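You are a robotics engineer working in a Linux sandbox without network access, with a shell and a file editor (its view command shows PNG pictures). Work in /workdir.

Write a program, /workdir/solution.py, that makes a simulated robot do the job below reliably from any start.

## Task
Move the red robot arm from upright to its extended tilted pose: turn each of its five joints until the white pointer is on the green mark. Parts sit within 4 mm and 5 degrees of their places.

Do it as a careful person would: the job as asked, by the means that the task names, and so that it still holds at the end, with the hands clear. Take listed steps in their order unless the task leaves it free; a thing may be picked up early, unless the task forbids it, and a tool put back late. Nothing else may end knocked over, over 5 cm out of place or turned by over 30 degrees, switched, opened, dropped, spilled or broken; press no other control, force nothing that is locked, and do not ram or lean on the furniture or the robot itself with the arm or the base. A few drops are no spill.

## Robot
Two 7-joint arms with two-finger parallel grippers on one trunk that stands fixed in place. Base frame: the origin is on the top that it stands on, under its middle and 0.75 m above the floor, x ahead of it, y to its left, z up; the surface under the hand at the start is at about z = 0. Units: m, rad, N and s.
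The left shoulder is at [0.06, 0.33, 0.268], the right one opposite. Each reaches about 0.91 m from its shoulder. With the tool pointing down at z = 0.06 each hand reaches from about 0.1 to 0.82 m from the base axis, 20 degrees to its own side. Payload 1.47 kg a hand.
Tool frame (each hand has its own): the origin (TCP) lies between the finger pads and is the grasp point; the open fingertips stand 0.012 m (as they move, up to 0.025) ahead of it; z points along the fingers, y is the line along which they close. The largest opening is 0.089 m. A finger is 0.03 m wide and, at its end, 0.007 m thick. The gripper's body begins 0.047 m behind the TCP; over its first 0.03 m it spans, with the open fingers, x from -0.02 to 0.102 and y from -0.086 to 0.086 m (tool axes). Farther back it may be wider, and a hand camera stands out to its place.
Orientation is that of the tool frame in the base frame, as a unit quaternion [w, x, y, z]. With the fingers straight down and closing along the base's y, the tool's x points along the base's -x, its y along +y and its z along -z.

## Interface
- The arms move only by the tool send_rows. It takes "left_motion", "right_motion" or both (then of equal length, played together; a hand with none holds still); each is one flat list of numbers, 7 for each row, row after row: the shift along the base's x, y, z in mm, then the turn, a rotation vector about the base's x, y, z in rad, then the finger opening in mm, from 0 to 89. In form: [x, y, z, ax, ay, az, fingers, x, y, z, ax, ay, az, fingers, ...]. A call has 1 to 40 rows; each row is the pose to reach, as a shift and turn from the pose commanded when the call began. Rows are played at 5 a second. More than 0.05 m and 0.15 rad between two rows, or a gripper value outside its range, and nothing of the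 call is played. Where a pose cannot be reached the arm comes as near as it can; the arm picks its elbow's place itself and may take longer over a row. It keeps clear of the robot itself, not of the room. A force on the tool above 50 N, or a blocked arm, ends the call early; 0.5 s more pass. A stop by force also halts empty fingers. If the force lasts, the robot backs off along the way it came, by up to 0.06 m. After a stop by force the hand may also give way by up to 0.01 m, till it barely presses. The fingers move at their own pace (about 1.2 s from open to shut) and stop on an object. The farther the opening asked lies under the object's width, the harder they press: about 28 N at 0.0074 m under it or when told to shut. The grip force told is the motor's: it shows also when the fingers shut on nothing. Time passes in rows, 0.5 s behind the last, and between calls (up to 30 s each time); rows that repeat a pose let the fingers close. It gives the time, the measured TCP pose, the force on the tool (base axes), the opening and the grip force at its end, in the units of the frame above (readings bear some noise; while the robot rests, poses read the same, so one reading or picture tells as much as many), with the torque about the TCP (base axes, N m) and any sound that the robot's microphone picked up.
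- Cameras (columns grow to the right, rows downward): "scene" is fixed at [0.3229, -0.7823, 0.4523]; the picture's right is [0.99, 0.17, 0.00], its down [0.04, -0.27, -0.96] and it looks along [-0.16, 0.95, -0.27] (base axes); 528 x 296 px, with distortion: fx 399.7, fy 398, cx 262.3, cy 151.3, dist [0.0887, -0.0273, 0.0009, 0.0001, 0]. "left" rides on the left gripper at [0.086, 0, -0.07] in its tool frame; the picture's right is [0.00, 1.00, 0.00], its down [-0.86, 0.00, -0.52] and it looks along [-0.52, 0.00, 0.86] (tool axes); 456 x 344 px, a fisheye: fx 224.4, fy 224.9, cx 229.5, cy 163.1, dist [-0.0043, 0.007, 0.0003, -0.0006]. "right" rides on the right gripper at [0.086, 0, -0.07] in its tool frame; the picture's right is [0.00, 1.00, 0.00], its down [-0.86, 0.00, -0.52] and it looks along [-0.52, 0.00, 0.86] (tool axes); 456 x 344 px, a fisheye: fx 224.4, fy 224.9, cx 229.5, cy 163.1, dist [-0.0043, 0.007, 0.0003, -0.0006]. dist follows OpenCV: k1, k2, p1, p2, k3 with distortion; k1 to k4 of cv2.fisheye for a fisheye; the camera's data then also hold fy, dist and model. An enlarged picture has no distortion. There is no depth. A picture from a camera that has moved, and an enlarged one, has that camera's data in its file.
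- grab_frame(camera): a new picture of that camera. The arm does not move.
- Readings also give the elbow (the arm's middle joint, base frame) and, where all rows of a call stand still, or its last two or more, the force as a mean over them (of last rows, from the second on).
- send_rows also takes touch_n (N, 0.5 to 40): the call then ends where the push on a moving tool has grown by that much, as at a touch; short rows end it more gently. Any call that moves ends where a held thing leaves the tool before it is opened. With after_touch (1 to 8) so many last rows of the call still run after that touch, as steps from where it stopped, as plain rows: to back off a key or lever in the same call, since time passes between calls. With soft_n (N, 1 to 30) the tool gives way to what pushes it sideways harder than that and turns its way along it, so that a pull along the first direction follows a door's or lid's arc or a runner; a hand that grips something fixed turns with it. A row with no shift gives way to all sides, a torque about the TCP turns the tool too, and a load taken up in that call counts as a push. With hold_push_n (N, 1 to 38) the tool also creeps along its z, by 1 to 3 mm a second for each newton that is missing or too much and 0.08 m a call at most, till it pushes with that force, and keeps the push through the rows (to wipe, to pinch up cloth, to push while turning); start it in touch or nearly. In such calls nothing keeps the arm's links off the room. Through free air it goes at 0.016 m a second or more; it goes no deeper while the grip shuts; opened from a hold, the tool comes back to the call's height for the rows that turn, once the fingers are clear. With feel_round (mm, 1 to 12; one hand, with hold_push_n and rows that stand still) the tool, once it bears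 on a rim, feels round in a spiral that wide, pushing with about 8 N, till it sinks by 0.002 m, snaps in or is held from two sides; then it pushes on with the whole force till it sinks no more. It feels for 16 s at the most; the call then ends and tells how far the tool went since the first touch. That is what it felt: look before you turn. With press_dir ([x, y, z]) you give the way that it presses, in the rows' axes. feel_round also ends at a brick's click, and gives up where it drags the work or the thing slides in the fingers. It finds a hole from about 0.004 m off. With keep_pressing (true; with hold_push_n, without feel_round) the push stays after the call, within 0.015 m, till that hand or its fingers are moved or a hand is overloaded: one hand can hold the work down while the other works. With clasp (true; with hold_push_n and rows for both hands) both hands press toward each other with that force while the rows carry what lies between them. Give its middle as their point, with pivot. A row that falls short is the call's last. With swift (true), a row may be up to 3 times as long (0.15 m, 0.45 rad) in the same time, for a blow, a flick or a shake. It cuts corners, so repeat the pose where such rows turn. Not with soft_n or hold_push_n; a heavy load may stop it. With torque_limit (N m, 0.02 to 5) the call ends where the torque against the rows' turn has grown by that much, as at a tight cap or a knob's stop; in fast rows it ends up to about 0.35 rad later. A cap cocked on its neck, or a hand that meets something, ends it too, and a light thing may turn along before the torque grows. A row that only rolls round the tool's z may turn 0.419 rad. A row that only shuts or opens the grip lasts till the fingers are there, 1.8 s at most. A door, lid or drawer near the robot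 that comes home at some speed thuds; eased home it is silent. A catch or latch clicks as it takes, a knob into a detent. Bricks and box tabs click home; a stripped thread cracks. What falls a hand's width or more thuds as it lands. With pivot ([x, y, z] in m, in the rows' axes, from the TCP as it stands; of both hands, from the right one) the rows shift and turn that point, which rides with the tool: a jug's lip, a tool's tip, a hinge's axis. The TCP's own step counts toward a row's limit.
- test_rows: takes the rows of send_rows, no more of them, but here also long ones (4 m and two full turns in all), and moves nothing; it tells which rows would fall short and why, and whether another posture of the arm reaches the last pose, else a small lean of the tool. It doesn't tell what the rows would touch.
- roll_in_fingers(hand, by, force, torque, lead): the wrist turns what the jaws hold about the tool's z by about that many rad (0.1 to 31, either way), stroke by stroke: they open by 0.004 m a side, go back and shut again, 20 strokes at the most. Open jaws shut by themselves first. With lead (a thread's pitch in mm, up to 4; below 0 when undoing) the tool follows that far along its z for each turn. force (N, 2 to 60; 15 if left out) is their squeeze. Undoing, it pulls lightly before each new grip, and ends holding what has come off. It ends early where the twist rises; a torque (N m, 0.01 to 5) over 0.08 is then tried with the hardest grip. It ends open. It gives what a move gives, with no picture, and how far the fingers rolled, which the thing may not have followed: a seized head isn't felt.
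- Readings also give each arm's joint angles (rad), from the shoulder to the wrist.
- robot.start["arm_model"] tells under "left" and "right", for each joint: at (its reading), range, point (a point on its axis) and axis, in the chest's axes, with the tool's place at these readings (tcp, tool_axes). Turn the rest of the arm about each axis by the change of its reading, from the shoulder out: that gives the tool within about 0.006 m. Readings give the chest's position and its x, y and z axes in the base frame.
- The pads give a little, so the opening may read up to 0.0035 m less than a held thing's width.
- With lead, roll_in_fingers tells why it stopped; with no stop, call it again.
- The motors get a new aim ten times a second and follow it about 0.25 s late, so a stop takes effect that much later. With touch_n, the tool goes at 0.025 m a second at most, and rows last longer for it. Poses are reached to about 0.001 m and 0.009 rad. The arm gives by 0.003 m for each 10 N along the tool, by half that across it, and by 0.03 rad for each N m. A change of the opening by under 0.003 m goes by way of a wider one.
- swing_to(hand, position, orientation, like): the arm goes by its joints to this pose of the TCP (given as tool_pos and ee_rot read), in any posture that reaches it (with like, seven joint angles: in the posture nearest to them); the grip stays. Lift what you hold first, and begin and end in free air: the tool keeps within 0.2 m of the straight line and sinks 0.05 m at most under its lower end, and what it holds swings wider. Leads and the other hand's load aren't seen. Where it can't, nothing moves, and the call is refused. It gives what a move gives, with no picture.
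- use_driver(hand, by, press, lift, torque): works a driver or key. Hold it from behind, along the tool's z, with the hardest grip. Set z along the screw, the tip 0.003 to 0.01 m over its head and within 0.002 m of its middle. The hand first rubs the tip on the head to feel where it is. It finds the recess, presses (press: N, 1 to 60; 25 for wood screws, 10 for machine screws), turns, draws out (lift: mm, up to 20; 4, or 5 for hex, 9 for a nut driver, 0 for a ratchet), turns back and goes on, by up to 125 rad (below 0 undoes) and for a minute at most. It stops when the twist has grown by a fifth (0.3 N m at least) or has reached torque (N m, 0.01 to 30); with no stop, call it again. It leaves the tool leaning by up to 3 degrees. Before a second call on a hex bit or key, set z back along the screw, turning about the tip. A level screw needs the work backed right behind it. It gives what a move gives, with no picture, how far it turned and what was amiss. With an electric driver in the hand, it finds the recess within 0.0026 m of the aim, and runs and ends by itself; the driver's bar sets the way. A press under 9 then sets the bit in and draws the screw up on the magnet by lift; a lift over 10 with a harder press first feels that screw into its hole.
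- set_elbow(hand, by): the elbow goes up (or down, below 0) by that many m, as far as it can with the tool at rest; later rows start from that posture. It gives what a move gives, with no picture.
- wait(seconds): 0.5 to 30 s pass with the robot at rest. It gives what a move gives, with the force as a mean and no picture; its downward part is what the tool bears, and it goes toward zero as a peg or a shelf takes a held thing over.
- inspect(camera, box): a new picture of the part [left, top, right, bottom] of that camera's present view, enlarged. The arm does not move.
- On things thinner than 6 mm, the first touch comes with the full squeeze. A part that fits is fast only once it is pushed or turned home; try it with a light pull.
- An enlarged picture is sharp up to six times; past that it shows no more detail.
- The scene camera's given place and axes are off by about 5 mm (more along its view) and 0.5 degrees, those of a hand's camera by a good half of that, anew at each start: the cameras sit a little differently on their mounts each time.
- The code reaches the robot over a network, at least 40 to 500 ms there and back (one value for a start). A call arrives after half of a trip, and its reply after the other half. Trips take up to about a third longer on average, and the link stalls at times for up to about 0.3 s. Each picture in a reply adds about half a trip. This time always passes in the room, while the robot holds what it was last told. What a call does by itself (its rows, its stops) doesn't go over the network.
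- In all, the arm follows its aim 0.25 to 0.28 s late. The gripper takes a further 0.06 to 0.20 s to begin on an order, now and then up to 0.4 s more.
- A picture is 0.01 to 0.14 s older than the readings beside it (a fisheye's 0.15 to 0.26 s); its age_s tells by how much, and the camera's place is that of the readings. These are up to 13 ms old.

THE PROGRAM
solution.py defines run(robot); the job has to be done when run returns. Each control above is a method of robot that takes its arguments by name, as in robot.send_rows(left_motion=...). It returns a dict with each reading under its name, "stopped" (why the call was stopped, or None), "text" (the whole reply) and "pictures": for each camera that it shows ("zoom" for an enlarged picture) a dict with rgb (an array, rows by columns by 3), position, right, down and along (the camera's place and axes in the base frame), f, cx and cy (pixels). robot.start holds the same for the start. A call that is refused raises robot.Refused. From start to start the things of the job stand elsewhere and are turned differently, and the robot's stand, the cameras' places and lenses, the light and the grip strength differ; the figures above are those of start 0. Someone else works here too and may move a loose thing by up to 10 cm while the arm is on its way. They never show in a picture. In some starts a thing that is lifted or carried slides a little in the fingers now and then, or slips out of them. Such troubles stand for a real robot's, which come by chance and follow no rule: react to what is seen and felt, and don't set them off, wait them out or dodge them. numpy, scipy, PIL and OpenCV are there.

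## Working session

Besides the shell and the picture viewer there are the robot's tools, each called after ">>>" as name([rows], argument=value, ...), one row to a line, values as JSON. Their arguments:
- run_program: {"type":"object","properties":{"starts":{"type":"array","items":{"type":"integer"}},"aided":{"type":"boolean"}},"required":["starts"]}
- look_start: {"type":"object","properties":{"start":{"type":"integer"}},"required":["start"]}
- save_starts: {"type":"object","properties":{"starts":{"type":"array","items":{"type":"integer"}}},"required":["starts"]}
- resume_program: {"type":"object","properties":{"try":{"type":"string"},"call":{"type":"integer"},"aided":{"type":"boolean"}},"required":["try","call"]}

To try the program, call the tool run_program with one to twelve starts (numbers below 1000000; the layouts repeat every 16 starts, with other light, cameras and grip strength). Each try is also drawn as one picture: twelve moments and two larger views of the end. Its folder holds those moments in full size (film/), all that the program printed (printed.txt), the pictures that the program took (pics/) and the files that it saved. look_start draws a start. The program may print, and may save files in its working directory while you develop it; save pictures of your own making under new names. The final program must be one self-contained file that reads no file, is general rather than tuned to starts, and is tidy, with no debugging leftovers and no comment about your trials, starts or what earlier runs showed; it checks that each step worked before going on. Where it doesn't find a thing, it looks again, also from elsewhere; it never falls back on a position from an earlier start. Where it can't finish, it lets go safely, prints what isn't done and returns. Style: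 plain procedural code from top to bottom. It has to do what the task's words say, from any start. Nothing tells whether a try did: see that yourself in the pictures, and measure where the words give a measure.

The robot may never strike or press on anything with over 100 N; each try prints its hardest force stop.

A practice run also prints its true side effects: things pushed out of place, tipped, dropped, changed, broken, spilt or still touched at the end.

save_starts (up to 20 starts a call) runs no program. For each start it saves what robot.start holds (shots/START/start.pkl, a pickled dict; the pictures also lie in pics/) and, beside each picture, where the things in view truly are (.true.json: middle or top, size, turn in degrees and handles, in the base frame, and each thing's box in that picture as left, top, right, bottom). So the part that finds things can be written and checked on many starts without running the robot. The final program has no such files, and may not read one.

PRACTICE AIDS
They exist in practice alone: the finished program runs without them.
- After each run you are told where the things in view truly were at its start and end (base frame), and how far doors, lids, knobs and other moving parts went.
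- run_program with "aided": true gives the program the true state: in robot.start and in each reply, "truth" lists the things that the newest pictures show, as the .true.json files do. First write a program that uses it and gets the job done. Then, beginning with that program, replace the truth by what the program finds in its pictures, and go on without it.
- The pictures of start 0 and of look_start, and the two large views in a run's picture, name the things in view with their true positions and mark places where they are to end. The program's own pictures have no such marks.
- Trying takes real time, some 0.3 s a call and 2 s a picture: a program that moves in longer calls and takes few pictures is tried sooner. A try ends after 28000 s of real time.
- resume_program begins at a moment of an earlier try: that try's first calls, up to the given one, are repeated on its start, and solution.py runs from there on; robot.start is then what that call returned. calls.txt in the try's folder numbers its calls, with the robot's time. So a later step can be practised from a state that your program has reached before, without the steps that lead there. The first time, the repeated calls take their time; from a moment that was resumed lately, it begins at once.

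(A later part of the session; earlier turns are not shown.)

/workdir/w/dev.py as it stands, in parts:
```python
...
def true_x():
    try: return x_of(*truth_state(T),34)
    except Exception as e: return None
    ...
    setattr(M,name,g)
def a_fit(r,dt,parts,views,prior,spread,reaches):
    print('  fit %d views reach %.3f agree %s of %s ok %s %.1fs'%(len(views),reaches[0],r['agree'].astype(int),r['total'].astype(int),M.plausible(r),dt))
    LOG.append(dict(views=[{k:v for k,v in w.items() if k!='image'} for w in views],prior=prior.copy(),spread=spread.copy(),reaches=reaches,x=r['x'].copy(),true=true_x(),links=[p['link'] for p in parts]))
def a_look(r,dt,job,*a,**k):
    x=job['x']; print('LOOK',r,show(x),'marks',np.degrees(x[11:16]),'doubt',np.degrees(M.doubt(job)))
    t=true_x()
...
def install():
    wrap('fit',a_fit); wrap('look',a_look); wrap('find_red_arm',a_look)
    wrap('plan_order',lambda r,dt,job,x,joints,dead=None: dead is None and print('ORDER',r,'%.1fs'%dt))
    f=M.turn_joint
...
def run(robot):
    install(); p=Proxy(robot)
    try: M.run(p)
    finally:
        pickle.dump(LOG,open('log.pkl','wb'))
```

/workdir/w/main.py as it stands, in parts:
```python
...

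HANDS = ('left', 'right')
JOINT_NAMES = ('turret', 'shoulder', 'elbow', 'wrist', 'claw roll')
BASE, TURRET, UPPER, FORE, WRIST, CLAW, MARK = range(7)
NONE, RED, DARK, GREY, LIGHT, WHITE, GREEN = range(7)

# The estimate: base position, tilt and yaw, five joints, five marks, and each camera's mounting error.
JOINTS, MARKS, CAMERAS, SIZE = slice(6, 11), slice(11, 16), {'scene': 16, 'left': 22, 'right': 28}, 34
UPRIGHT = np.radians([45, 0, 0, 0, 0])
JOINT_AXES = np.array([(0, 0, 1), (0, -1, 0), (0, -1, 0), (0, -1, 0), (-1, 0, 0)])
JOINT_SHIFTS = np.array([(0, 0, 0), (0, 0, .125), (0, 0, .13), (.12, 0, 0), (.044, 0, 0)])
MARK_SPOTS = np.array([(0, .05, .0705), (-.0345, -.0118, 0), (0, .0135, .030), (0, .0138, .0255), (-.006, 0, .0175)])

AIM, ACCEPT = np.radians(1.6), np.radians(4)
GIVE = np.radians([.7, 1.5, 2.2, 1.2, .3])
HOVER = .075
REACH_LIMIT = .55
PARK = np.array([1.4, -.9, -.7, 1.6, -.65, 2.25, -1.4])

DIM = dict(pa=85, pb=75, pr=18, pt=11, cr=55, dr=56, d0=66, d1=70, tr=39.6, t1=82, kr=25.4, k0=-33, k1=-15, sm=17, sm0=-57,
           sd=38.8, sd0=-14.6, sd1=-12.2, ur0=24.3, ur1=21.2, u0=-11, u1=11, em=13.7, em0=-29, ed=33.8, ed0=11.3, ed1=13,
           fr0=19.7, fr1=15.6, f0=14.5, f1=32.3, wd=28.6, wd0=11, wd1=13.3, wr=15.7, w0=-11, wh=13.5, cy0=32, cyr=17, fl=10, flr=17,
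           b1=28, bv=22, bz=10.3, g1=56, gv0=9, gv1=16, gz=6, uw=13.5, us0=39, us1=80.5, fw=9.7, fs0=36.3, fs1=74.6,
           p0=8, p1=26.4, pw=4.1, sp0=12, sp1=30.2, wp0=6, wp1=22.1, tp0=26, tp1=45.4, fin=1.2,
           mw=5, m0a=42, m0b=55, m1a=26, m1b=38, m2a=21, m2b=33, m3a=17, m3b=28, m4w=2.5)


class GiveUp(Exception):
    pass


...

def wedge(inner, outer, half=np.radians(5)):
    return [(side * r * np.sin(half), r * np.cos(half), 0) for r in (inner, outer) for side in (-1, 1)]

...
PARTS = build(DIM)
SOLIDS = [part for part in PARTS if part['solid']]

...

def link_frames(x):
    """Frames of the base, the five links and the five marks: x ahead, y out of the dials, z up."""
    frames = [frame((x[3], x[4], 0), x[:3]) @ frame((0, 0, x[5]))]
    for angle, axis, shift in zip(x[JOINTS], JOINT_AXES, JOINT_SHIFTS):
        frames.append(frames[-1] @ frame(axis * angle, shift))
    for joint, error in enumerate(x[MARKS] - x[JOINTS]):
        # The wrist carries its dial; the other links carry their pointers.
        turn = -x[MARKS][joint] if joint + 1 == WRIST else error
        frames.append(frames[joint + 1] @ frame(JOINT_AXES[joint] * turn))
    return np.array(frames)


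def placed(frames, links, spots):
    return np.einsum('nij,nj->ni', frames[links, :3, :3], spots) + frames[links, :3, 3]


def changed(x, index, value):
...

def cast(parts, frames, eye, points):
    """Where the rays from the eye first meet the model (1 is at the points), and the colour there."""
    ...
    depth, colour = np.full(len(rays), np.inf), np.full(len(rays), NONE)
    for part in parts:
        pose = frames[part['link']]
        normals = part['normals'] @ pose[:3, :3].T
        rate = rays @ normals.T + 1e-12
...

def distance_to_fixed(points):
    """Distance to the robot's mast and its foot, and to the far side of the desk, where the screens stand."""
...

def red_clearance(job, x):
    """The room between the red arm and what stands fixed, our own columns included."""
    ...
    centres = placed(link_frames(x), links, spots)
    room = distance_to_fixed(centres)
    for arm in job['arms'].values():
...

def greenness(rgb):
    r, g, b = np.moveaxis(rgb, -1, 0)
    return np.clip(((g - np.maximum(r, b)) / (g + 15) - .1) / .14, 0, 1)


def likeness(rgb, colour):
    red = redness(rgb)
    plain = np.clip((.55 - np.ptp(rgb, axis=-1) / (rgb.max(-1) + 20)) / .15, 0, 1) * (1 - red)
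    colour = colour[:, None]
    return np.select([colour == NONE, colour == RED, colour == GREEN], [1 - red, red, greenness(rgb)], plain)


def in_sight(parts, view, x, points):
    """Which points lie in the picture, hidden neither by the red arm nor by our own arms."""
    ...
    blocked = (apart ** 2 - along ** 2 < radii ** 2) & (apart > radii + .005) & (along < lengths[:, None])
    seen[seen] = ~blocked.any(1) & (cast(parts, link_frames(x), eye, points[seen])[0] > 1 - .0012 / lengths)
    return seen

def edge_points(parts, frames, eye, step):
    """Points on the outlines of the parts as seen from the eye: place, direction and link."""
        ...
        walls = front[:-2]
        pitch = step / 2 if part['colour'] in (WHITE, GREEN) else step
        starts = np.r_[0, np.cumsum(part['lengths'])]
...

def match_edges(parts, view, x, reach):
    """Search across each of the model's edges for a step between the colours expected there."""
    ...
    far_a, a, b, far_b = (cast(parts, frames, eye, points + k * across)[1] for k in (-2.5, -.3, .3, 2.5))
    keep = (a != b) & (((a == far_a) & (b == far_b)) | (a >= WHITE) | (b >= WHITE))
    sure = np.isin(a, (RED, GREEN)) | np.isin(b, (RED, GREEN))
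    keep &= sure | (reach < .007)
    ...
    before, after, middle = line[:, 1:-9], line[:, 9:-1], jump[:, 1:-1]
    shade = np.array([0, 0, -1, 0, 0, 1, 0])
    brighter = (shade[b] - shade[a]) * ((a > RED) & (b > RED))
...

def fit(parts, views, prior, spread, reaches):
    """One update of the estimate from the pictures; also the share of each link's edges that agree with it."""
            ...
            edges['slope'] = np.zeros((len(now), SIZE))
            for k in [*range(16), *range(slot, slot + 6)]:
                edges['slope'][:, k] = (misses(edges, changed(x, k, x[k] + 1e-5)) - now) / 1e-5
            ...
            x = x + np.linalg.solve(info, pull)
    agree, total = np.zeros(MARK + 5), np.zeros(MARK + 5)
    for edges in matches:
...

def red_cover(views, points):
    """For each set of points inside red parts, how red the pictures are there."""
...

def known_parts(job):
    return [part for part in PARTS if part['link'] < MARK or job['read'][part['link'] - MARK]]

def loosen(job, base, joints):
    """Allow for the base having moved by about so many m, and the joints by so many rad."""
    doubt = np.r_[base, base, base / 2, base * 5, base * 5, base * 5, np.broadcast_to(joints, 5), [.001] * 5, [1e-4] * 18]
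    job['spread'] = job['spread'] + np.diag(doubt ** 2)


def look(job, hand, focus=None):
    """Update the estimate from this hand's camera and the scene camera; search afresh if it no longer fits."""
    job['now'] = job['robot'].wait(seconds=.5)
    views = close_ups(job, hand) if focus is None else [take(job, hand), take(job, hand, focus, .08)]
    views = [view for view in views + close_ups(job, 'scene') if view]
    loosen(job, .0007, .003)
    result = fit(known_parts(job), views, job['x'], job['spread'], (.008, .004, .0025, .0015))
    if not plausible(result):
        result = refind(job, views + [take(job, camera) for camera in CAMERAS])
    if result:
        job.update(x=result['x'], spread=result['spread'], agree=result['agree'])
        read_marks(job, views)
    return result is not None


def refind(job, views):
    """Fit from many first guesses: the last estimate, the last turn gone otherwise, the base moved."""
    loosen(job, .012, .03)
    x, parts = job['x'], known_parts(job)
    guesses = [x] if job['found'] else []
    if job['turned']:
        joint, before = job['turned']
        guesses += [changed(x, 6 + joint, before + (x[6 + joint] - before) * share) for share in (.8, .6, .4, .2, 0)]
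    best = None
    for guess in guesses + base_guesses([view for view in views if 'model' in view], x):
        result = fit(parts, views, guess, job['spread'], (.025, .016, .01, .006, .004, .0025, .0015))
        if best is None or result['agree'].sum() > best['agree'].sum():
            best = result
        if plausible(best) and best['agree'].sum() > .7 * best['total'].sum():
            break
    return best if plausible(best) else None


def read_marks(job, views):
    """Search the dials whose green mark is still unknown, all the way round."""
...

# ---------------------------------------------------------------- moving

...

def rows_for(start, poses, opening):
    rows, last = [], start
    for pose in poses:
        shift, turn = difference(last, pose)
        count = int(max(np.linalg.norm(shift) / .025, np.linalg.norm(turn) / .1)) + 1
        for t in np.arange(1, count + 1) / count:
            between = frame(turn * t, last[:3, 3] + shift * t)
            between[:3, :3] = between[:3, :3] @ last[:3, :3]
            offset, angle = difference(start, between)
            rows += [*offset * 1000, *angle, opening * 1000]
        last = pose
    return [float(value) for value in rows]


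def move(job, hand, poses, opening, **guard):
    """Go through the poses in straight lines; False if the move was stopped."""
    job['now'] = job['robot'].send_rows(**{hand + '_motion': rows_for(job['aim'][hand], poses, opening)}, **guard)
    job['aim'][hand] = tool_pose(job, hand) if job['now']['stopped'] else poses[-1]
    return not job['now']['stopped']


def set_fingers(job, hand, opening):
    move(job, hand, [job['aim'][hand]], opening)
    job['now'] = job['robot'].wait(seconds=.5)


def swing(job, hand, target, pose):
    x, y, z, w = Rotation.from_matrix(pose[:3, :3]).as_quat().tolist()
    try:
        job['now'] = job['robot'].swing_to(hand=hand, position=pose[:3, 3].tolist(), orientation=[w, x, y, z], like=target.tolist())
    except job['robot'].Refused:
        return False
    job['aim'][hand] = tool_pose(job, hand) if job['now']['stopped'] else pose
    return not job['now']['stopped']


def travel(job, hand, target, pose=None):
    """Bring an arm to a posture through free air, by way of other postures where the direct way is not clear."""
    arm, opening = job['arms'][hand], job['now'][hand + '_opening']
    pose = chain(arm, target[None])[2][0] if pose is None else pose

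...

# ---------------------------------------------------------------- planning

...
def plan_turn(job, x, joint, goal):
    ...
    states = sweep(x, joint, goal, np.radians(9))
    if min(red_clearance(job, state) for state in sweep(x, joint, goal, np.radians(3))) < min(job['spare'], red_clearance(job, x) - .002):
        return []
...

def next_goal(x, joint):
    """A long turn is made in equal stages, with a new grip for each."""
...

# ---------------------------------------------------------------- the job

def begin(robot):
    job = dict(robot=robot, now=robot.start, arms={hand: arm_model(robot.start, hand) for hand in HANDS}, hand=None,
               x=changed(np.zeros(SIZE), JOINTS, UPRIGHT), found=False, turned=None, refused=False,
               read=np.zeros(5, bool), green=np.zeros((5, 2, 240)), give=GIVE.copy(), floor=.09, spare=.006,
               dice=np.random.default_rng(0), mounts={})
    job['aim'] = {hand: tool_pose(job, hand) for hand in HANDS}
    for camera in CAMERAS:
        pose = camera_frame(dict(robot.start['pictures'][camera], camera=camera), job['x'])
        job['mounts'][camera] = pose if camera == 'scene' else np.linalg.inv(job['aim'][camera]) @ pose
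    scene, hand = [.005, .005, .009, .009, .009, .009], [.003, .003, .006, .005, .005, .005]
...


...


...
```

```bash
cd /workdir; cat > w/edit1.py <<'E'
s=open('/workdir/w/main_v1.py').read()
def between(a,b,new):
    global s
    i=s.index(a); j=s.index(b,i) if b else len(s); s=s[:i]+new+s[j:]
def rep(a,b):
    global s
    assert s.count(a)==1,(a,s.count(a)); s=s.replace(a,b)
between("HANDS = ","class GiveUp",'''HANDS = ('left', 'right')
JOINT_NAMES = ('turret', 'shoulder', 'elbow', 'wrist', 'claw roll')
BASE, TURRET, UPPER, FORE, WRIST, CLAW = range(6)
NONE, RED, DARK, GREY, LIGHT, WHITE = range(6)

# The estimate x: the base's position, tilt and yaw, the five joints, and each camera's mounting error.
JOINTS, CAMERAS, SIZE = slice(6, 11), {'scene': 11, 'left': 17, 'right': 23}, 29
UPRIGHT = np.radians([45, 0, 0, 0, 0])
JOINT_AXES = np.array([(0, 0, 1), (0, -1, 0), (0, -1, 0), (0, -1, 0), (-1, 0, 0)])
JOINT_SHIFTS = np.array([(0, 0, 0), (0, 0, .125), (0, 0, .13), (.12, 0, 0), (.044, 0, 0)])

# Each dial: its scale, a strip of it under the pointer, and half the width of a mark in degrees.
SCALES = [np.radians(np.arange(low, high + 1)) for low, high in ((-100, 100), (-70, 25), (-30, 80), (-90, 60), (-30, 150))]
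STRIPS = np.array([[(0, r, .0703) for r in (.046, .049, .052)], [(-r, -.0119, 0) for r in (.031, .034, .0365)],
                   [(0, .0133, r) for r in (.026, .029, .0315)], [(0, .0136, r) for r in (.023, .025, .027)],
                   [(u, 0, .0172) for u in (-.009, -.006, -.003)]])
MARK_HALVES = (5, 5, 5, 5, 8)

AIM, ACCEPT = np.radians(2.2), np.radians(4)
GIVE = np.radians([.3, .6, 1.4, 2.4, .2])  # how far each joint lags behind the hand that turns it
HOVER = .06
PARK = np.array([1.1, -1.15, -.5, 1.9, -.3, 2.1, 2.2])


''')
between("def wedge(","SOLIDS =",'''PARTS = [
    prism(BASE, GREY, 2, 0, 11, box(-85, 85, -75, 75, 18)),
    prism(BASE, GREY, 2, 11, 66, [(0, 0, 55)]),
    prism(BASE, DARK, 2, 66, 70, [(0, 0, 56)]),
    prism(TURRET, RED, 2, 70, 82, [(0, 0, 39.6)]),
    prism(TURRET, RED, 1, -33, -15, [(0, 125, 25.4), (-25.4, 82, 0), (25.4, 82, 0)]),
    prism(TURRET, LIGHT, 1, -57, -33, box(-17, 17, 108, 142, 3)),
    prism(TURRET, DARK, 1, -14.6, -12.2, [(0, 125, 38.8)]),
    prism(UPPER, RED, 1, -11, 11, [(0, 0, 24.3), (0, 130, 21.2)]),
    prism(UPPER, DARK, 1, 11, 11.3, [(0, 39, 13.5), (0, 80.5, 13.5)]),
    prism(UPPER, LIGHT, 1, -29, -11, box(-13.7, 13.7, 116.3, 143.7, 3)),
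    prism(UPPER, DARK, 1, 11.3, 13, [(0, 130, 33.8)]),
    prism(FORE, RED, 1, 14.5, 32.3, [(0, 0, 19.7), (120, 0, 15.6)]),
    prism(FORE, DARK, 1, 32.3, 32.6, [(36.3, 0, 9.7), (74.6, 0, 9.7)]),
    prism(WRIST, DARK, 1, 11, 13.3, [(0, 0, 28.6)]),
    prism(WRIST, RED, 1, -11, 11, [(0, 0, 15.7)]),
    prism(WRIST, RED, 1, -11, 11, box(0, 32, -13.5, 13.5)),
    prism(WRIST, RED, 0, 32, 44, [(0, 0, 17)]),
    prism(CLAW, DARK, 0, 0, 10, [(0, 0, 17)]),
    prism(CLAW, DARK, 0, 10, 28, box(-22, 22, -10.3, 10.3, 2)),
    prism(CLAW, LIGHT, 0, 28, 56, box(9, 16, -6, 6)),
    prism(CLAW, LIGHT, 0, 28, 56, box(-16, -9, -6, 6)),
    prism(TURRET, WHITE, 2, 82, 83, [(-4.1, 26, 0), (4.1, 26, 0), (0, 45.4, 0)]),
    prism(TURRET, WHITE, 2, 71, 82, box(-1.2, 1.2, 39.6, 45.4)),
    prism(UPPER, WHITE, 1, 11, 12, [(-12, -4.1, 0), (-12, 4.1, 0), (-30.2, 0, 0)]),
    prism(UPPER, WHITE, 1, -11, 11, box(-30.2, -24.3, -1.2, 1.2)),
    prism(FORE, WHITE, 1, 32.3, 33.3, [(-4.1, 8, 0), (4.1, 8, 0), (0, 26.4, 0)]),
    prism(FORE, WHITE, 1, 14.5, 32.3, box(-1.2, 1.2, 19.7, 26.4)),
    prism(FORE, WHITE, 1, 32.3, 33.3, [(115.9, 6, 0), (124.1, 6, 0), (120, 22.1, 0)]),
    prism(FORE, WHITE, 1, 14.5, 32.3, box(118.8, 121.2, 15.6, 22.1)),
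    prism(CLAW, WHITE, 2, 10.3, 10.7, box(11, 27, -1.5, 1.5)),
    prism(CLAW, WHITE, 2, 16.5, 17.5, [(0, 0, 0), (10, -4, 0), (10, 4, 0)]),
]
''')
between("def link_frames","def placed",'''def link_frames(x):
    """Frames of the base and the five links: x ahead, y out of the dials, z up."""
    frames = [frame((x[3], x[4], 0), x[:3]) @ frame((0, 0, x[5]))]
    for angle, axis, shift in zip(x[JOINTS], JOINT_AXES, JOINT_SHIFTS):
        frames.append(frames[-1] @ frame(axis * angle, shift))
    return np.array(frames)


def dial_points(x, joint, angles):
    """Where a dial's strip for each of these angles lies. The wrist carries its dial, the others their pointers."""
    turns = -angles if joint + 1 == WRIST else angles - x[6 + joint]
    local = STRIPS[joint] @ np.swapaxes(rot(turns[:, None] * JOINT_AXES[joint]), 1, 2)
    return carry(link_frames(x)[joint + 1], local)


''')
rep("def cast(parts, frames, eye, points):","def cast(frames, eye, points):")
rep("    for part in parts:\n        pose = frames[part['link']]\n        normals","    for part in PARTS:\n        pose = frames[part['link']]\n        normals")
between("def distance_to_fixed","def red_clearance",'''def distance_to_box(points, low, high):
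    return np.linalg.norm(points - np.clip(points, low, high), axis=-1)


def distance_to_room(points):
    """Distance to the robot's mast and its foot, and to where the screens, the lamp and the computer stand."""
    foot, lean = np.array([-.005, 0, .11]), np.array([-.24, 0, .971])
    along = np.clip((points - foot) @ lean, 0, 1)
    mast = np.linalg.norm(points - foot - along[..., None] * lean, axis=-1) - .017
    boxes = (((-.075, -.042, 0), (.065, .042, .115)), ((.55, -2, 0), (2, 2, 2)), ((.34, -2, .665), (2, 2, 2)),
             ((.37, -2, 0), (2, -.2, .215)), ((-2, -2, -1), (2, 2, .08)))
    return np.min([mast] + [distance_to_box(points, *corners) for corners in boxes], axis=0)


def distance_to_balls(points, centres, radii):
    return (np.linalg.norm(points[..., None, :] - centres[..., None, :, :], axis=-1) - radii).min(-1)


def clearance(job, hand, postures, opening, x):
    """For each posture, the room left beyond the margins between this arm and everything else."""
    centres, radii, margins = arm_balls(job['arms'][hand], postures, opening)
    red = distance_to_red(link_frames(x), centres) - radii - margins
    moving, radii = centres[:, 6:], radii[6:]
    idle, idle_radii, _ = arm_balls(job['arms'][other_hand(hand)], PARK[None], .089)
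    room = np.minimum(distance_to_room(moving), distance_to_balls(moving, idle[0], idle_radii) - .02) - radii - .008
    own = distance_to_balls(moving[:, 8:], centres[:, :8], np.full(8, .06)) - radii[8:] - .01
    return np.min([3 * red[:, 15:].min(1), red[:, :15].min(1), room.min(1), own.min(1)], axis=0)


''')
rep("room = distance_to_fixed(centres)","room = distance_to_room(centres)")
between("def greenness","def in_sight",'''def greenness(rgb):
    r, g, b = np.moveaxis(rgb, -1, 0)
    return np.clip(((g - np.maximum(r, b)) / (g + 15) - .1) / .2, 0, 1)


def likeness(rgb, colour):
    red = redness(rgb)
    plain = np.clip((.55 - np.ptp(rgb, axis=-1) / (rgb.max(-1) + 20)) / .15, 0, 1) * (1 - red)
    return np.select([colour[:, None] == NONE, colour[:, None] == RED], [1 - red, red], plain)


''')
s=s.replace("in_sight(parts, ","in_sight(").replace("cast(parts, ","cast(").replace("edge_points(parts, ","edge_points(").replace("match_edges(parts, ","match_edges(").replace("def fit(parts, ","def fit(")
rep("    for part in parts:","    for part in PARTS:")
rep("part['colour'] in (WHITE, GREEN)","part['colour'] == WHITE")
rep("(a >= WHITE) | (b >= WHITE)","(a == WHITE) | (b == WHITE)")
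rep("sure = np.isin(a, (RED, GREEN)) | np.isin(b, (RED, GREEN))","sure = (a == RED) | (b == RED)")
rep("[0, 0, -1, 0, 0, 1, 0]","[0, 0, -1, 0, 0, 1]")
rep("[*range(16), *range(slot","[*range(11), *range(slot")
between("    agree, total = np.zeros(MARK","def red_cover",'''    agree, total = np.zeros(6), np.zeros(6)
    for edges in matches:
        close = abs(misses(edges, x)) < np.maximum(2 * edges['noise'], .0012 / edges['size'])
        np.add.at(agree, edges['links'], edges['found'] & close)
        np.add.at(total, edges['links'], 1)
    return dict(x=x, spread=np.linalg.inv(info), agree=agree, total=total)


def plausible(result):
    agree, total = result['agree'], result['total']
    return agree.sum() > max(150, .55 * total.sum()) and (agree[UPPER:] + 10 > .4 * total[UPPER:]).all()


''')
between("def known_parts","# ---------------------------------------------------------------- moving",'''def loosen(job, base, joints):
    """Allow for the base having moved by about so many m, and the joints by so many rad."""
    doubt = np.r_[base, base, base / 2, [base * 5] * 3, np.broadcast_to(joints, 5), [1e-4] * 18]
    job['spread'] = job['spread'] + np.diag(doubt ** 2)


def look(job, hand, focus=None):
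    """Update the estimate from this hand's camera and the scene camera; search afresh if it no longer fits."""
    job['now'] = job['robot'].wait(seconds=.5)
    views = close_ups(job, hand) if focus is None else [take(job, hand), take(job, hand, focus, .08)]
    views = [view for view in views + close_ups(job, 'scene') if view]
    loosen(job, .0007, .003)
    result = fit(views, job['x'], job['spread'], (.008, .004, .0025, .0015))
    if plausible(result):
        job.update(x=result['x'], spread=result['spread'])
        read_dials(job, views)
        return True
    return refind(job, views + [take(job, camera) for camera in CAMERAS])


def refind(job, views):
    """Fit from many first guesses: the last estimate, the last turn gone otherwise, the base somewhere else."""
    loosen(job, .012, .03)
    x = job['x']
    guesses = [x] if job['found'] else []
    if job['turned']:
        joint, before = job['turned']
        guesses += [changed(x, 6 + joint, before + (x[6 + joint] - before) * share) for share in (.8, .6, .4, .2, 0)]
    best = None
    for guess in guesses + base_guesses([view for view in views if 'model' in view], x):
        result = fit(views, guess, job['spread'], (.025, .016, .01, .006, .004, .0025, .0015))
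        if plausible(result) and (best is None or result['agree'].sum() > best['agree'].sum()):
            best = result
            if best['agree'].sum() > .7 * best['total'].sum():
                break
    if best:
        job.update(x=best['x'], spread=best['spread'], found=True, turned=None)
    return best is not None


def read_dials(job, views):
    """Add up how green each degree of each dial looks, and put each mark where that speaks most for it."""
    x = job['x']
    for joint, scale in enumerate(SCALES):
        points = dial_points(x, joint, scale)
        green, weight = job['dials'][joint]
        for view in views:
            camera = camera_frame(view, x)
            uv = pixels(view, camera, points)
            along, across = np.gradient(uv, axis=0), np.gradient(uv, axis=1)
            area = abs(along[..., 0] * across[..., 1] - along[..., 1] * across[..., 0])
            sharp = np.minimum(area / (np.linalg.norm(across, axis=2) + 1e-9), 1.5) ** 2 * np.minimum(area, 1)
            sharp *= in_sight(view, x, points.reshape(-1, 3), .0003).reshape(sharp.shape)
            green += (sharp * greenness(sample(view['image'], uv))).sum(1)
            weight += sharp.sum(1)
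        half = MARK_HALVES[joint]
        window = np.exp(-(np.arange(-2 * half, 2 * half + 1) / (1.1 * half)) ** 4)
        score = np.convolve((green - .4 * weight) / (weight + .3), window, 'same')
        score -= .3 * abs(scale - x[6 + joint])
        best = score.argmax()
        seen = np.pad(weight, 2 * half)[best + half - 2:best + 3 * half + 3] > .5
        job['marks'][joint] = scale[abs(scale - scale[best]) < .1][score[abs(scale - scale[best]) < .1] > score[best] - .1].mean()
        job['glimpsed'][joint] = (green / (weight + .3))[abs(scale - scale[best]) < .1].sum() > 1.5
        job['read'][joint] = score[best] > .5 * half and seen[:4].all() and seen[-4:].all()


''')
rep("def in_sight(view, x, points):","def in_sight(view, x, points, slack=.0012):")
rep("> 1 - .0012 / lengths)","> 1 - slack / lengths)")
between("def rows_for","# ---------------------------------------------------------------- planning",'''def rows_for(start, poses, opening):
    rows, last = [], start
    for pose in poses:
        shift, turn = difference(last, pose)
        count = int(max(np.linalg.norm(shift) / .025, np.linalg.norm(turn) / .1)) + 1
        for t in np.arange(1, count + 1) / count:
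            between = frame(turn * t, last[:3, 3] + shift * t)
            between[:3, :3] = between[:3, :3] @ last[:3, :3]
            offset, angle = difference(start, between)
            rows += [*offset * 1000, *angle, opening * 1000]
        last = pose
    return [float(value) for value in rows]


def move(job, hand, poses, opening, **guard):
    """Go through the poses in straight lines; False if the move was stopped."""
    job['now'] = job['robot'].send_rows(**{hand + '_motion': rows_for(job['aim'][hand], poses, opening)}, **guard)
    job['aim'][hand] = tool_pose(job, hand) if job['now']['stopped'] else poses[-1]
    return not job['now']['stopped']


def set_fingers(job, hand, opening):
    move(job, hand, [job['aim'][hand]], opening)


def swing(job, hand, target, pose):
    x, y, z, w = Rotation.from_matrix(pose[:3, :3]).as_quat().tolist()
    try:
        job['now'] = job['robot'].swing_to(hand=hand, position=pose[:3, 3].tolist(), orientation=[w, x, y, z],
                                           like=target.tolist())
    except job['robot'].Refused:
        return False
    job['aim'][hand] = tool_pose(job, hand) if job['now']['stopped'] else pose
    return not job['now']['stopped']


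def clear_routes(job, hand, target):
    """Lists of postures that lead from the present one to the target through free air, the plainest first."""
    arm, opening, here = job['arms'][hand], job['now'][hand + '_opening'], posture(job, hand)
    excuse = min(0, clearance(job, hand, here[None], opening, job['x'])[0])
    stops, checked = [here, target], {}

    def add(postures):
        stops.extend(postures)
        return range(len(stops) - len(postures), len(stops))

    def above(end):
        poses = np.repeat(chain(arm, end[None])[2], 4, 0)
        poses[0] = backed(poses[0], .04)
        poses[1:, 2, 3] = np.maximum(poses[1:, 2, 3] + .02, (.37, .38, .44))
        poses[2:, 0, 3] = np.minimum(poses[2:, 0, 3], (.27, .24))
        return add(solve(arm, poses, np.tile(end, (4, 1)), 15)[0])

    def clear(a, b):
        if (a, b) not in checked:
            way = np.linspace(stops[a], stops[b], int(abs(stops[b] - stops[a]).max() / .06) + 3)
            from_here, from_target = abs(way - here).max(1), abs(way - target).max(1)
            wanted = np.minimum(np.minimum(from_here * .06 + excuse, from_target * .06) - .005, .015)
            checked[a, b] = (clearance(job, hand, way, opening, job['x']) > wanted).all()
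        return checked[a, b]

    firsts, lasts = above(here), above(target)
    middles = (stops[firsts[-1]] + stops[lasts[-1]]) / 2 + job['dice'].normal(0, .3, (20, 7))
    middles = add([*np.clip(middles, *arm['limits'].T), PARK])
    for vias in ((), (firsts,), (lasts,), (firsts, lasts), (middles,), (firsts, middles, lasts)):
        for route in itertools.product([0], *vias, [1]):
            if all(clear(a, b) for a, b in zip(route, route[1:])):
                yield [stops[k] for k in route[1:]]


def travel(job, hand, target, pose=None):
    """Swing an arm to a posture; where a swing is refused or stopped, try another route."""
    for attempt in range(4):
        route = next(itertools.islice(clear_routes(job, hand, target), attempt, None), None)
        if route is None:
            return False
        poses = list(chain(job['arms'][hand], np.array(route))[2])
        if all(swing(job, hand, *stop) for stop in zip(route, poses if pose is None else poses[:-1] + [pose])):
            return True
    return False


def park(job, hand):
    if hand not in job['parked'] and not travel(job, hand, PARK):
        raise GiveUp(f'the {hand} arm found no clear way back')
    job['parked'].add(hand)


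def bring(job, option, opening):
    """Park the idle arm and bring the other to the option's pose with its fingers so far open."""
    hand = option['hand']
    park(job, other_hand(hand))
    job['parked'].discard(hand)
    job['hand'] = hand
    if abs(job['now'][hand + '_opening'] - opening) > .004 and clearance(job, hand, posture(job, hand)[None], opening, job['x']) > 0:
        set_fingers(job, hand, opening)
    return travel(job, hand, option['posture'], option['pose'])


''')
rep("min(job['spare'], red_clearance","min(.006, red_clearance")
between("def next_goal","# ---------------------------------------------------------------- the job",'''def next_goal(job, x, joint):
    """A long turn is made in equal stages, with a new grip for each."""
    error = job['marks'][joint] - x[6 + joint]
    return x[6 + joint] + error / max(1, np.ceil(abs(error) / np.radians(55 if joint == 4 else 70)))


def plan_order(job, x, joints, dead):
    """An order of turns, each of them possible, that puts these joints on their marks; None if there is none."""
    if not joints:
        return []
    for joint in joints:
        goal = next_goal(job, x, joint)
        after = changed(x, 6 + joint, goal)
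        key = tuple(np.round(after[JOINTS], 2))
        if key not in dead and plan_turn(job, x, joint, goal):
            rest = plan_order(job, after, [k for k in joints if abs(job['marks'][k] - after[6 + k]) > 1e-6], dead)
            if rest is not None:
                return [joint] + rest
            dead.add(key)
    return None


def plan_view(job, wanted, earlier):
    """Camera poses on the dials' side that show the wanted dials well and differ from the earlier ones."""
    x, frames = job['x'], link_frames(job['x'])
    centre = placed(frames, [TURRET, FORE], np.array([(0, 0, .11), (.07, 0, 0)])).mean(0)
    spots = []
    for joint in wanted:
        unseen = job['dials'][joint][1] < .5
        if job['glimpsed'][joint]:
            near = abs(SCALES[joint] - job['marks'][joint]) < np.radians(MARK_HALVES[joint] + 3)
            unseen = unseen & near if (unseen & near).any() else near
        spots.append(dial_points(x, joint, SCALES[joint][unseen | ~unseen.any()][::2]).reshape(-1, 3))
    poses, costs = [], []
    for around, above in itertools.product((-50, -25, 0, 20, 40, 60), (25, 40, 55, 70)):
        a, b = np.radians(around), np.radians(above)
        out = frames[TURRET, :3, :3] @ [-np.sin(a) * np.cos(b), np.cos(a) * np.cos(b), np.sin(b)]
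        side = np.cross(out, [0, 0, 1]) / np.cos(b)
        side /= np.linalg.norm(side)
        shown = sum((cast(frames, centre + .3 * out, points)[0] > .999).mean() for points in spots)
        cost = .5 * abs(a) + 1.2 * abs(b - .6) - 3 * shown + sum(10 * max(0, out @ old - .8) for old in earlier)
        for distance, nod, roll in itertools.product((.27, .33), (.15, -.1), (0, -.6, .6)):
            camera = np.eye(4)
            camera[:3] = np.c_[side, np.cross(-out, side), -out, centre + distance * out]
            poses.append(camera @ frame((0, 0, roll)) @ frame((-nod, 0, 0)))
            costs.append(cost + .3 * abs(roll) + 4 * abs(distance - .29) + .2 * (nod < 0))
    tools = np.array(poses) @ np.linalg.inv(job['mounts']['left'])
    options = rank_paths(job, tools[:, None], [x], .089, costs)
    return [dict(option, out=-poses[option['index']][:3, 2]) for option in options if option['room'] > .012]


''')
between("def begin",None,'''def begin(robot):
    job = dict(robot=robot, now=robot.start, arms={hand: arm_model(robot.start, hand) for hand in HANDS}, mounts={},
               hand=None, parked=set(), holding=None, give=GIVE.copy(), dice=np.random.default_rng(0),
               x=changed(np.zeros(SIZE), JOINTS, UPRIGHT), found=False, turned=None,
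               dials=[np.zeros((2, len(scale))) for scale in SCALES], marks=UPRIGHT.copy(),
               glimpsed=np.zeros(5, bool), read=np.zeros(5, bool))
    job['aim'] = {hand: tool_pose(job, hand) for hand in HANDS}
    for camera in CAMERAS:
        pose = camera_frame(dict(robot.start['pictures'][camera], camera=camera), job['x'])
        job['mounts'][camera] = pose if camera == 'scene' else np.linalg.inv(job['aim'][camera]) @ pose
    scene, hand = [.005, .005, .009, .009, .009, .009], [.003, .003, .006, .005, .005, .005]
    job['spread'] = np.diag(np.r_[[.002] * 6, .03, [.01] * 4, scene, hand, hand] ** 2)
    return job


def draw_back_hands(job):
    """Take the hands out between the red arm below and the lamp above, then up to their parking places."""
    for hand in sorted(HANDS, key=lambda hand: -abs(job['aim'][hand][1, 3])):
        x, y, _ = job['aim'][hand][:3, 3]
        aside = .3 if hand == 'left' else -.3
        poses = [changed(job['aim'][hand], (slice(3), 3), place) for place in ((x, y, .345), (.26, aside, .345), (.26, aside, .45))]
        if not (move(job, hand, poses, .089) and swing(job, hand, PARK, chain(job['arms'][hand], PARK[None])[2][0])):
            raise GiveUp(f'the {hand} hand could not be drawn back')
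        job['parked'].add(hand)


def find_red_arm(job):
    """Look from the parking places, and if need be from further in, one hand at a time."""
    for hand in HANDS:
        park(job, hand)
    job['now'] = job['robot'].wait(seconds=.5)
    if refind(job, [take(job, camera) for camera in CAMERAS]):
        return
    for inward, hand in itertools.product((.15, .28), HANDS):
        parked = job['aim'][hand]
        reached = move(job, hand, [changed(parked, (1, 3), parked[1, 3] - np.sign(parked[1, 3]) * inward)], .089)
        job['now'] = job['robot'].wait(seconds=.5)
        found = refind(job, [take(job, camera) for camera in CAMERAS])
        if not (move(job, hand, [parked], .089) and reached):
            raise GiveUp(f'the {hand} hand was stopped on its way')
        if found:
            return
    raise GiveUp('the red arm was not found')


def errors(job):
    return job['marks'] - job['x'][JOINTS]


def survey(job, known, least):
    """Look at the dials from at least so many places, and on until each mark is 'glimpsed' or fully 'read'."""
    earlier, good = [], 0
    for _ in range(least + 4):
        wanted = np.flatnonzero(~job[known] | (np.sqrt(np.diag(job['spread'])[JOINTS]) > np.radians(.9)))
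        if good >= least and not len(wanted):
            break
        for option in plan_view(job, wanted, earlier)[:12:2]:
            if bring(job, option, .089):
                earlier.append(option['out'])
                if look(job, option['hand']):
                    good += 1
                else:
                    find_red_arm(job)
                break
    if not good:
        raise GiveUp('there was no clear view of the dials')


def let_go(job):
    """Open the fingers and draw them back off the red arm."""
    if job['holding']:
        hand, opening = job['holding']
        set_fingers(job, hand, opening)
        goal = backed(job['aim'][hand], HOVER)
        if not (move(job, hand, [goal], opening, touch_n=12) or move(job, hand, [goal], opening + .012, touch_n=20)):
            raise GiveUp(f'the {hand} hand is caught on the red arm')
        job['holding'] = None


def turn_joint(job, joint):
    """Grip the link behind a joint, turn it toward its mark, let go and look; True if it went as planned."""
    options = plan_turn(job, job['x'], joint, next_goal(job, job['x'], joint))
    distinct = {(option['hand'], option['link'], option['width'], option['index']): option for option in options[::-1]}
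    for option in sorted(distinct.values(), key=lambda option: option['cost'])[job['dice'].integers(job['misses'] + 1):][:6]:
        hand, opening = option['hand'], option['width'] + .026
        if not bring(job, option, opening):
            continue
        planned = backed(option['pose'], -HOVER)[:3, 3]
        if not look(job, hand, planned):
            find_red_arm(job)
            return False
        x = job['x']
        start, goal = x[6 + joint], next_goal(job, x, joint)
        way = np.sign(goal - start)
        held = [link_frames(state)[option['link']] @ option['grip']
                for state in sweep(x, joint, goal + way * job['give'][joint], np.radians(4))]
        if np.linalg.norm(held[0][:3, 3] - planned) > .012:
            return False
        rows = rows_for(job['aim'][hand], [held[0], *held[1::2], held[-1], backed(held[-1], HOVER)], opening)
        if 'every row is in reach' not in job['robot'].test_rows(**{hand + '_motion': rows})['text']:
            continue

        if not move(job, hand, [backed(held[0], HOVER * .9)], opening):
            return False
        if abs(job['now'][hand + '_opening'] - opening) > .003:
            set_fingers(job, hand, opening)
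        job['holding'] = hand, opening
        gripped = move(job, hand, [held[0]], opening, touch_n=8)
        if gripped:
            set_fingers(job, hand, 0)
            gripped = abs(job['now'][hand + '_opening'] - option['width']) < .006
        finished = gripped and move(job, hand, held[1:], 0, touch_n=20)
        if gripped:
            turned = np.linalg.norm(difference(held[0], job['aim'][hand])[1])
            job.update(x=changed(x, 6 + joint, goal if finished else start + way * turned), turned=(joint, start))
        let_go(job)

        loosen(job, .003, np.radians(1 + 3 * np.eye(5)[joint]))
        if not look(job, hand, backed(job['aim'][hand], -HOVER)[:3, 3]):
            find_red_arm(job)
        job['turned'] = None
        short = way * (goal - job['x'][6 + joint])
        if finished and abs(short) < np.radians(6):
            job['give'][joint] = np.clip(job['give'][joint] + .5 * short, 0, np.radians(5))
        return finished and abs(short) < np.radians(6)
    return False


def set_pose(job):
    """Turn the joints one by one until a fresh look at the dials shows all pointers on their marks."""
    survey(job, 'glimpsed', 2)
    order, checked, job['misses'] = [], False, 0
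    for turns in range(24):
        joints = [joint for joint in (4, 0, 1, 2, 3) if abs(errors(job)[joint]) > (AIM if turns < 16 else ACCEPT)]
        if joints:
            order = [joint for joint in order if joint in joints] or plan_order(job, job['x'], joints, set())
            if not order:
                raise GiveUp('there is no room to turn the remaining joints')
            if turn_joint(job, order.pop(0)):
                job['misses'] = 0
            else:
                order, job['misses'] = [], job['misses'] + 1
            checked = False
        elif not checked:
            survey(job, 'read', 1)
            checked = True
        else:
            return


def run(robot):
    job = begin(robot)
    try:
        draw_back_hands(job)
        find_red_arm(job)
        set_pose(job)
    except (GiveUp, robot.Refused) as reason:
        print('Stopped:', reason)
    try:
        let_go(job)
        for hand in HANDS:
            park(job, hand)
    except (GiveUp, robot.Refused) as reason:
        print('The hands are not clear:', reason)
    for name, error, glimpsed in zip(JOINT_NAMES, errors(job), job['glimpsed']):
        if not glimpsed:
            print(f'Not done: the green mark of the {name} was not found.')
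        elif abs(error) > ACCEPT:
            print(f'Not done: the {name} is {np.degrees(abs(error)):.0f} degrees off its mark.')
        else:
            print(f'The {name} is on its mark, {np.degrees(abs(error)):.1f} degrees from the middle.')
''')
open('/workdir/w/main.py','w').write(s)
E
python w/edit1.py
python - <<'E'
import re
s=open('/workdir/w/dev.py').read()
s=s.replace("x_of(*truth_state(T),34)","x_of(*truth_state(T),29)")
s=s.replace("def a_fit(r,dt,parts,views,prior,spread,reaches):","def a_fit(r,dt,views,prior,spread,reaches):")
s=s.replace("LOG.append(dict(views=[{k:v for k,v in w.items() if k!='image'} for w in views],prior=prior.copy(),spread=spread.copy(),reaches=reaches,x=r['x'].copy(),true=true_x(),links=[p['link'] for p in parts]))",
"LOG.append(dict(views=[pack(w) for w in views],prior=prior.copy(),spread=spread.copy(),reaches=reaches,x=r['x'].copy(),true=true_x(),ok=M.plausible(r)))")
s=s.replace("def a_fit","""def pack(w):
    import cv2
    if 'packed' not in w: w['packed']=dict({k:v for k,v in w.items() if k not in('image','rgb')},png=cv2.imencode('.jpg',w['rgb'],[cv2.IMWRITE_JPEG_QUALITY,98,cv2.IMWRITE_JPEG_SAMPLING_FACTOR,cv2.IMWRITE_JPEG_SAMPLING_FACTOR_444])[1])
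    return w['packed']
def a_fit""")
s=s.replace("'marks',np.degrees(x[11:16]),'doubt',np.degrees(M.doubt(job)))","'marks',np.degrees(job['marks']),job['glimpsed']*1+job['read'],'sd',np.degrees(np.sqrt(np.diag(job['spread'])[6:11])))")
s=s.replace("lambda r,dt,job,x,joints,dead=None: dead is None and print('ORDER',r,'%.1fs'%dt)","lambda r,dt,job,x,joints,dead: x is job['x'] and print('ORDER',r,'%.1fs'%dt)")
s=s.replace("""        pickle.dump(LOG,open('log.pkl','wb'))""","""        pickle.dump(LOG,open('log.pkl','wb')); print('cpu %.0f wall %.0f'%(time.process_time(),time.time()-t0))
        sys.stdout=out; txt=open('log.txt').read().splitlines()
        print('\\n'.join(l[:170] for l in txt if 'STOP' in l or 'REFUSED' in l or 'False' in l and not l.startswith('  fit') or 'ORDER' in l or l.startswith(('Not','Stopped','The hands','cpu')))[-900:]); print([l for l in txt if l.startswith('LOOK')][-1:])""")
s=s.replace("install(); p=Proxy(robot)","install(); p=Proxy(robot); t0=time.time(); out=sys.stdout; sys.stdout=open('log.txt','w',buffering=1)")
open('/workdir/w/dev.py','w').write(s)
s=open('/workdir/w/offl.py').read()
s=s[:s.index('def fake')]+'''def fake(st,B=None):
    r=FakeRobot(); r.start=pickle.load(open(f'/workdir/shots/{st}/start.pkl','rb')); job=M.begin(r)
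    job['x']=x_of(*truth_state(truth(st)),29); job['marks']=np.radians([0,-35,50,-50,90]); job['glimpsed'][:]=True
    for h in M.HANDS: job['now'][h+'_joint angles']=M.PARK
    return job
if __name__=='__main__':
    for st in map(int,sys.argv[1:]) if sys.argv[1:] else range(16):
        job=fake(st); x=job['x']
        t=time.time(); goal=M.changed(x,M.JOINTS,job['marks'])
        o=M.plan_order(job,x,[4,0,1,2,3],set()) if M.red_clearance(job,goal)>.003 else None
        v=M.plan_view(job,range(5),[])
        print(st,'goal room %.3f'%M.red_clearance(job,goal),o,'views',len(v),'%.1fs'%(time.time()-t),end=' ')
        for j in o or []:
            g=M.next_goal(job,x,j); op=M.plan_turn(job,x,j,g); x=M.changed(x,6+j,g); print('| %d:%s%d n%d c%.1f r%.0f'%(j,op[0]['hand'][0],op[0]['link'],len(op),op[0]['cost'],op[0]['room']*1000),end=' ')
        print(flush=True)
'''
open('/workdir/w/offl.py','w').write(s)
s=open('/workdir/w/show.py').read()
s=s.replace("M.match_edges(parts or M.PARTS,view","M.match_edges(view").replace("<2*e['noise'])","<np.maximum(2*e['noise'],.0012/e['size']))").replace("    v=dict(p,camera=cam) if cam else dict(p)\n","    v=dict(p,camera=cam) if cam else dict(p)\n    if 'png' in v: v['rgb']=cv2.imdecode(v['png'],1)\n").replace("def prep(p,cam)","def prep(p,cam=None)")
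open('/workdir/w/show.py','w').write(s)
E
cat > w/t7.py <<'E'
from show import *
import offl
o,T=pickle.load(open('runs/004_start1/views.pkl','rb'))
job=offl.fake(1); job['glimpsed'][:]=False
for k in range(4):
    V=[prep(p,'left') for i,p in enumerate(o) if i%5>1 and i//5==k]
    M.loosen(job,.001,.003); r=M.fit(V,job['x'],job['spread'],(.008,.004,.0025,.0015)); job.update(x=r['x'],spread=r['spread']); M.read_dials(job,V)
    print(r['agree'],r['total'],np.degrees(job['marks']),job['glimpsed'],job['read'])
for j in range(5):
    g,w=job['dials'][j]; k=abs(M.SCALES[j]-job['marks'][j])<.2; print(j,np.round(g/(w+.3),1)[k],np.round(w,1)[k],sep='\n')
E
python w/t7.py; (python w/offl.py 0 1 2 3 4 5 6 7 > /tmp/a.txt &) ; python w/offl.py 8 9 10 11 12 13 14 15 > /tmp/b.txt; sleep 20; cat /tmp/a.txt /tmp/b.txt
```

```text
[162. 151. 245. 173.  28.  65.] [188. 160. 254. 281.  71.  84.] [  0.  -33.   49.5 -62.5  89.5] [ True  True  True False  True] [ True False  True False  True]
[165. 136. 275. 238.  31.  15.] [171. 152. 285. 332.  45.  60.] [  0.  -34.5  50.  -52.   89.5] [ True  True  True  True  True] [ True  True  True False False]
[188. 149. 237. 202.  27. 108.] [189. 178. 241. 265.  64. 121.] [  0.  -34.5  49.5 -62.5  90. ] [ True  True  True False  True] [ True  True  True False  True]
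[279. 148. 303. 375.  54.  94.] [330. 178. 334. 455.  76. 113.] [  0.  -34.5  50.  -64.5  90. ] [ True  True  True False  True] [ True  True  True False  True]
0
[0.  0.  0.  0.  0.  0.4 1.  1.  1.  1.  1.  1.  1.  1.  1.  1.  1.  0.6 0.  0.  0.  0.  0. ]
[25.5 25.6 25.7 25.8 25.8 25.9 25.9 26.  26.1 26.1 26.2 26.2 26.2 26.3 26.3 26.4 26.4 26.5 26.5 26.6 26.6 26.7 26.7]
1
[0.  0.  0.  0.  0.8 0.7 0.7 0.8 0.8 0.8 1.  1.  1.  0.8 0.8 0.7 0.7 0.1 0.  0.  0.  0. ]
[4.5 4.5 4.5 4.4 4.4 6.2 6.1 7.7 7.6 7.6 7.5 7.5 7.4 8.7 8.6 9.4 9.3 9.2 9.1 9.  8.9 8.8]
2
[0.  0.  0.  0.  0.1 1.  1.  1.  1.  1.  1.  1.  1.  1.  1.  1.  1.  0.7 0.2 0.1 0.  0.  0. ]
[23.  22.8 22.7 22.5 22.4 22.3 22.2 23.4 23.3 23.2 23.1 23.  22.9 22.9 22.8 22.7 22.7 22.6 22.6 22.5 21.  20.9 20.9]
3
[0. 0. 0. 0. 0. 0. 0. 0. 0. 0. 0. 0. 0. 0. 0. 0. 0. 0. 0. 0. 0. 0.]
[0.  0.  0.  0.  0.  0.  0.  0.  0.  0.  0.  0.  0.  0.  0.  0.  0.  0.  0.  0.  0.6 0.6]
4
[0.  0.  0.  0.2 0.7 0.7 0.8 0.8 0.8 0.8 0.8 0.8 0.8 0.8 0.8 0.8 0.8 0.8 0.6 0.2 0.  0.  0. ]
[4.1 4.1 4.1 4.  4.  3.9 3.9 3.8 3.8 3.7 3.7 3.6 3.6 3.5 3.4 3.4 3.3 3.2 3.2 3.1 3.  3.  2.9]
0 goal room 0.100 [4, 4, 0, 1, 2, 3] views 1959 25.7s | 4:r5 n28 c-0.8 r33 | 4:l5 n48 c-0.6 r26 | 0:r3 n92 c-1.0 r33 | 1:l2 n82 c-0.7 r17 | 2:l3 n36 c-0.5 r19 | 3:r5 n49 c-0.3 r24 
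1 goal room 0.036 [4, 4, 0, 1, 2, 3] views 2000 21.6s | 4:r5 n36 c-0.7 r27 | 4:l5 n38 c-0.5 r15 | 0:l3 n118 c-0.9 r22 | 1:l2 n132 c-0.6 r21 | 2:r3 n36 c-0.8 r33 | 3:l5 n4 c1.1 r19 
2 goal room 0.127 [4, 4, 0, 1, 2, 3] views 1211 22.9s | 4:l5 n34 c-0.2 r6 | 4:l5 n64 c-0.6 r26 | 0:l3 n99 c-0.8 r33 | 1:l2 n184 c-0.9 r30 | 2:l3 n94 c-0.8 r33 | 3:l5 n37 c-0.7 r26 
3 goal room 0.124 [4, 4, 0, 1, 2, 3] views 2105 18.7s | 4:r5 n26 c0.2 r16 | 4:l5 n79 c-0.7 r21 | 0:l3 n96 c-0.9 r33 | 1:l2 n108 c-0.9 r30 | 2:l3 n60 c-0.8 r33 | 3:l5 n40 c-0.6 r25 
4 goal room -0.023 None views 2113 14.0s 
5 goal room 0.088 [4, 4, 0, 1, 2, 3] views 1162 17.4s | 4:r5 n18 c-0.4 r33 | 4:l5 n51 c-0.6 r26 | 0:r3 n90 c-0.8 r32 | 1:l2 n126 c-0.9 r30 | 2:l3 n60 c-0.7 r33 | 3:r5 n36 c-0.4 r26 
6 goal room 0.055 [4, 4, 0, 1, 2, 3] views 2128 11.1s | 4:r5 n49 c-0.7 r33 | 4:l5 n36 c-0.8 r26 | 0:l3 n117 c-1.0 r33 | 1:r2 n170 c-0.9 r26 | 2:l3 n55 c-0.9 r27 | 3:l5 n13 c1.0 r24 
7 goal room 0.124 [4, 4, 0, 1, 2, 3] views 1724 19.0s | 4:r5 n41 c-0.7 r33 | 4:l5 n65 c-0.6 r21 | 0:l3 n91 c-0.9 r33 | 1:l2 n130 c-0.8 r30 | 2:l3 n69 c-0.8 r33 | 3:l5 n38 c-0.5 r19 
8 goal room 0.064 [4, 4, 0, 1, 2, 3] views 1865 25.0s | 4:r5 n34 c-0.7 r33 | 4:l5 n64 c-0.6 r26 | 0:r3 n112 c-0.9 r33 | 1:l2 n162 c-0.9 r30 | 2:l3 n83 c-0.8 r33 | 3:r5 n58 c-0.7 r21 
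9 goal room 0.066 [4, 4, 0, 1, 2, 3] views 1697 21.4s | 4:l5 n50 c-0.6 r33 | 4:l5 n73 c-0.6 r26 | 0:l3 n107 c-0.9 r33 | 1:l2 n162 c-1.0 r30 | 2:r3 n75 c-0.9 r33 | 3:r5 n38 c-0.8 r26 
10 goal room 0.085 [4, 4, 0, 1, 2, 3] views 1890 21.7s | 4:r5 n50 c-0.8 r33 | 4:r5 n37 c-0.2 r20 | 0:l3 n105 c-0.9 r33 | 1:l2 n99 c-0.9 r29 | 2:l3 n52 c-0.7 r33 | 3:r5 n52 c-0.3 r21 
11 goal room 0.129 [4, 4, 0, 1, 2, 3] views 2062 20.0s | 4:r5 n82 c-0.4 r9 | 4:l5 n82 c-0.7 r26 | 0:l3 n104 c-0.8 r33 | 1:r2 n149 c-1.0 r30 | 2:r3 n72 c-0.8 r33 | 3:l5 n45 c-0.8 r26 
12 goal room 0.007 [4, 4, 1, 2, 3, 0] views 2704 15.2s | 4:r5 n73 c-0.8 r33 | 4:l5 n44 c-0.5 r24 | 1:l2 n144 c-0.9 r30 | 2:l3 n69 c-0.7 r33 | 3:r5 n52 c-0.7 r25 | 0:l3 n53 c-0.8 r33 
13 goal room 0.086 [4, 4, 0, 1, 2, 3] views 740 12.2s | 4:r5 n18 c0.0 r7 | 4:l5 n46 c-0.6 r26 | 0:l3 n103 c-0.7 r21 | 1:l2 n152 c-0.9 r30 | 2:l3 n68 c-0.7 r33 | 3:r5 n33 c-0.4 r25 
14 goal room -0.008 None views 2291 11.4s 
15 goal room 0.056 [4, 4, 0, 1, 2, 3] views 1767 23.2s | 4:r5 n36 c-0.7 r30 | 4:r5 n17 c-0.2 r20 | 0:l3 n89 c-0.9 r33 | 1:l2 n58 c-0.9 r30 | 2:l3 n29 c-0.5 r16 | 3:r5 n18 c-0.1 r14 
```

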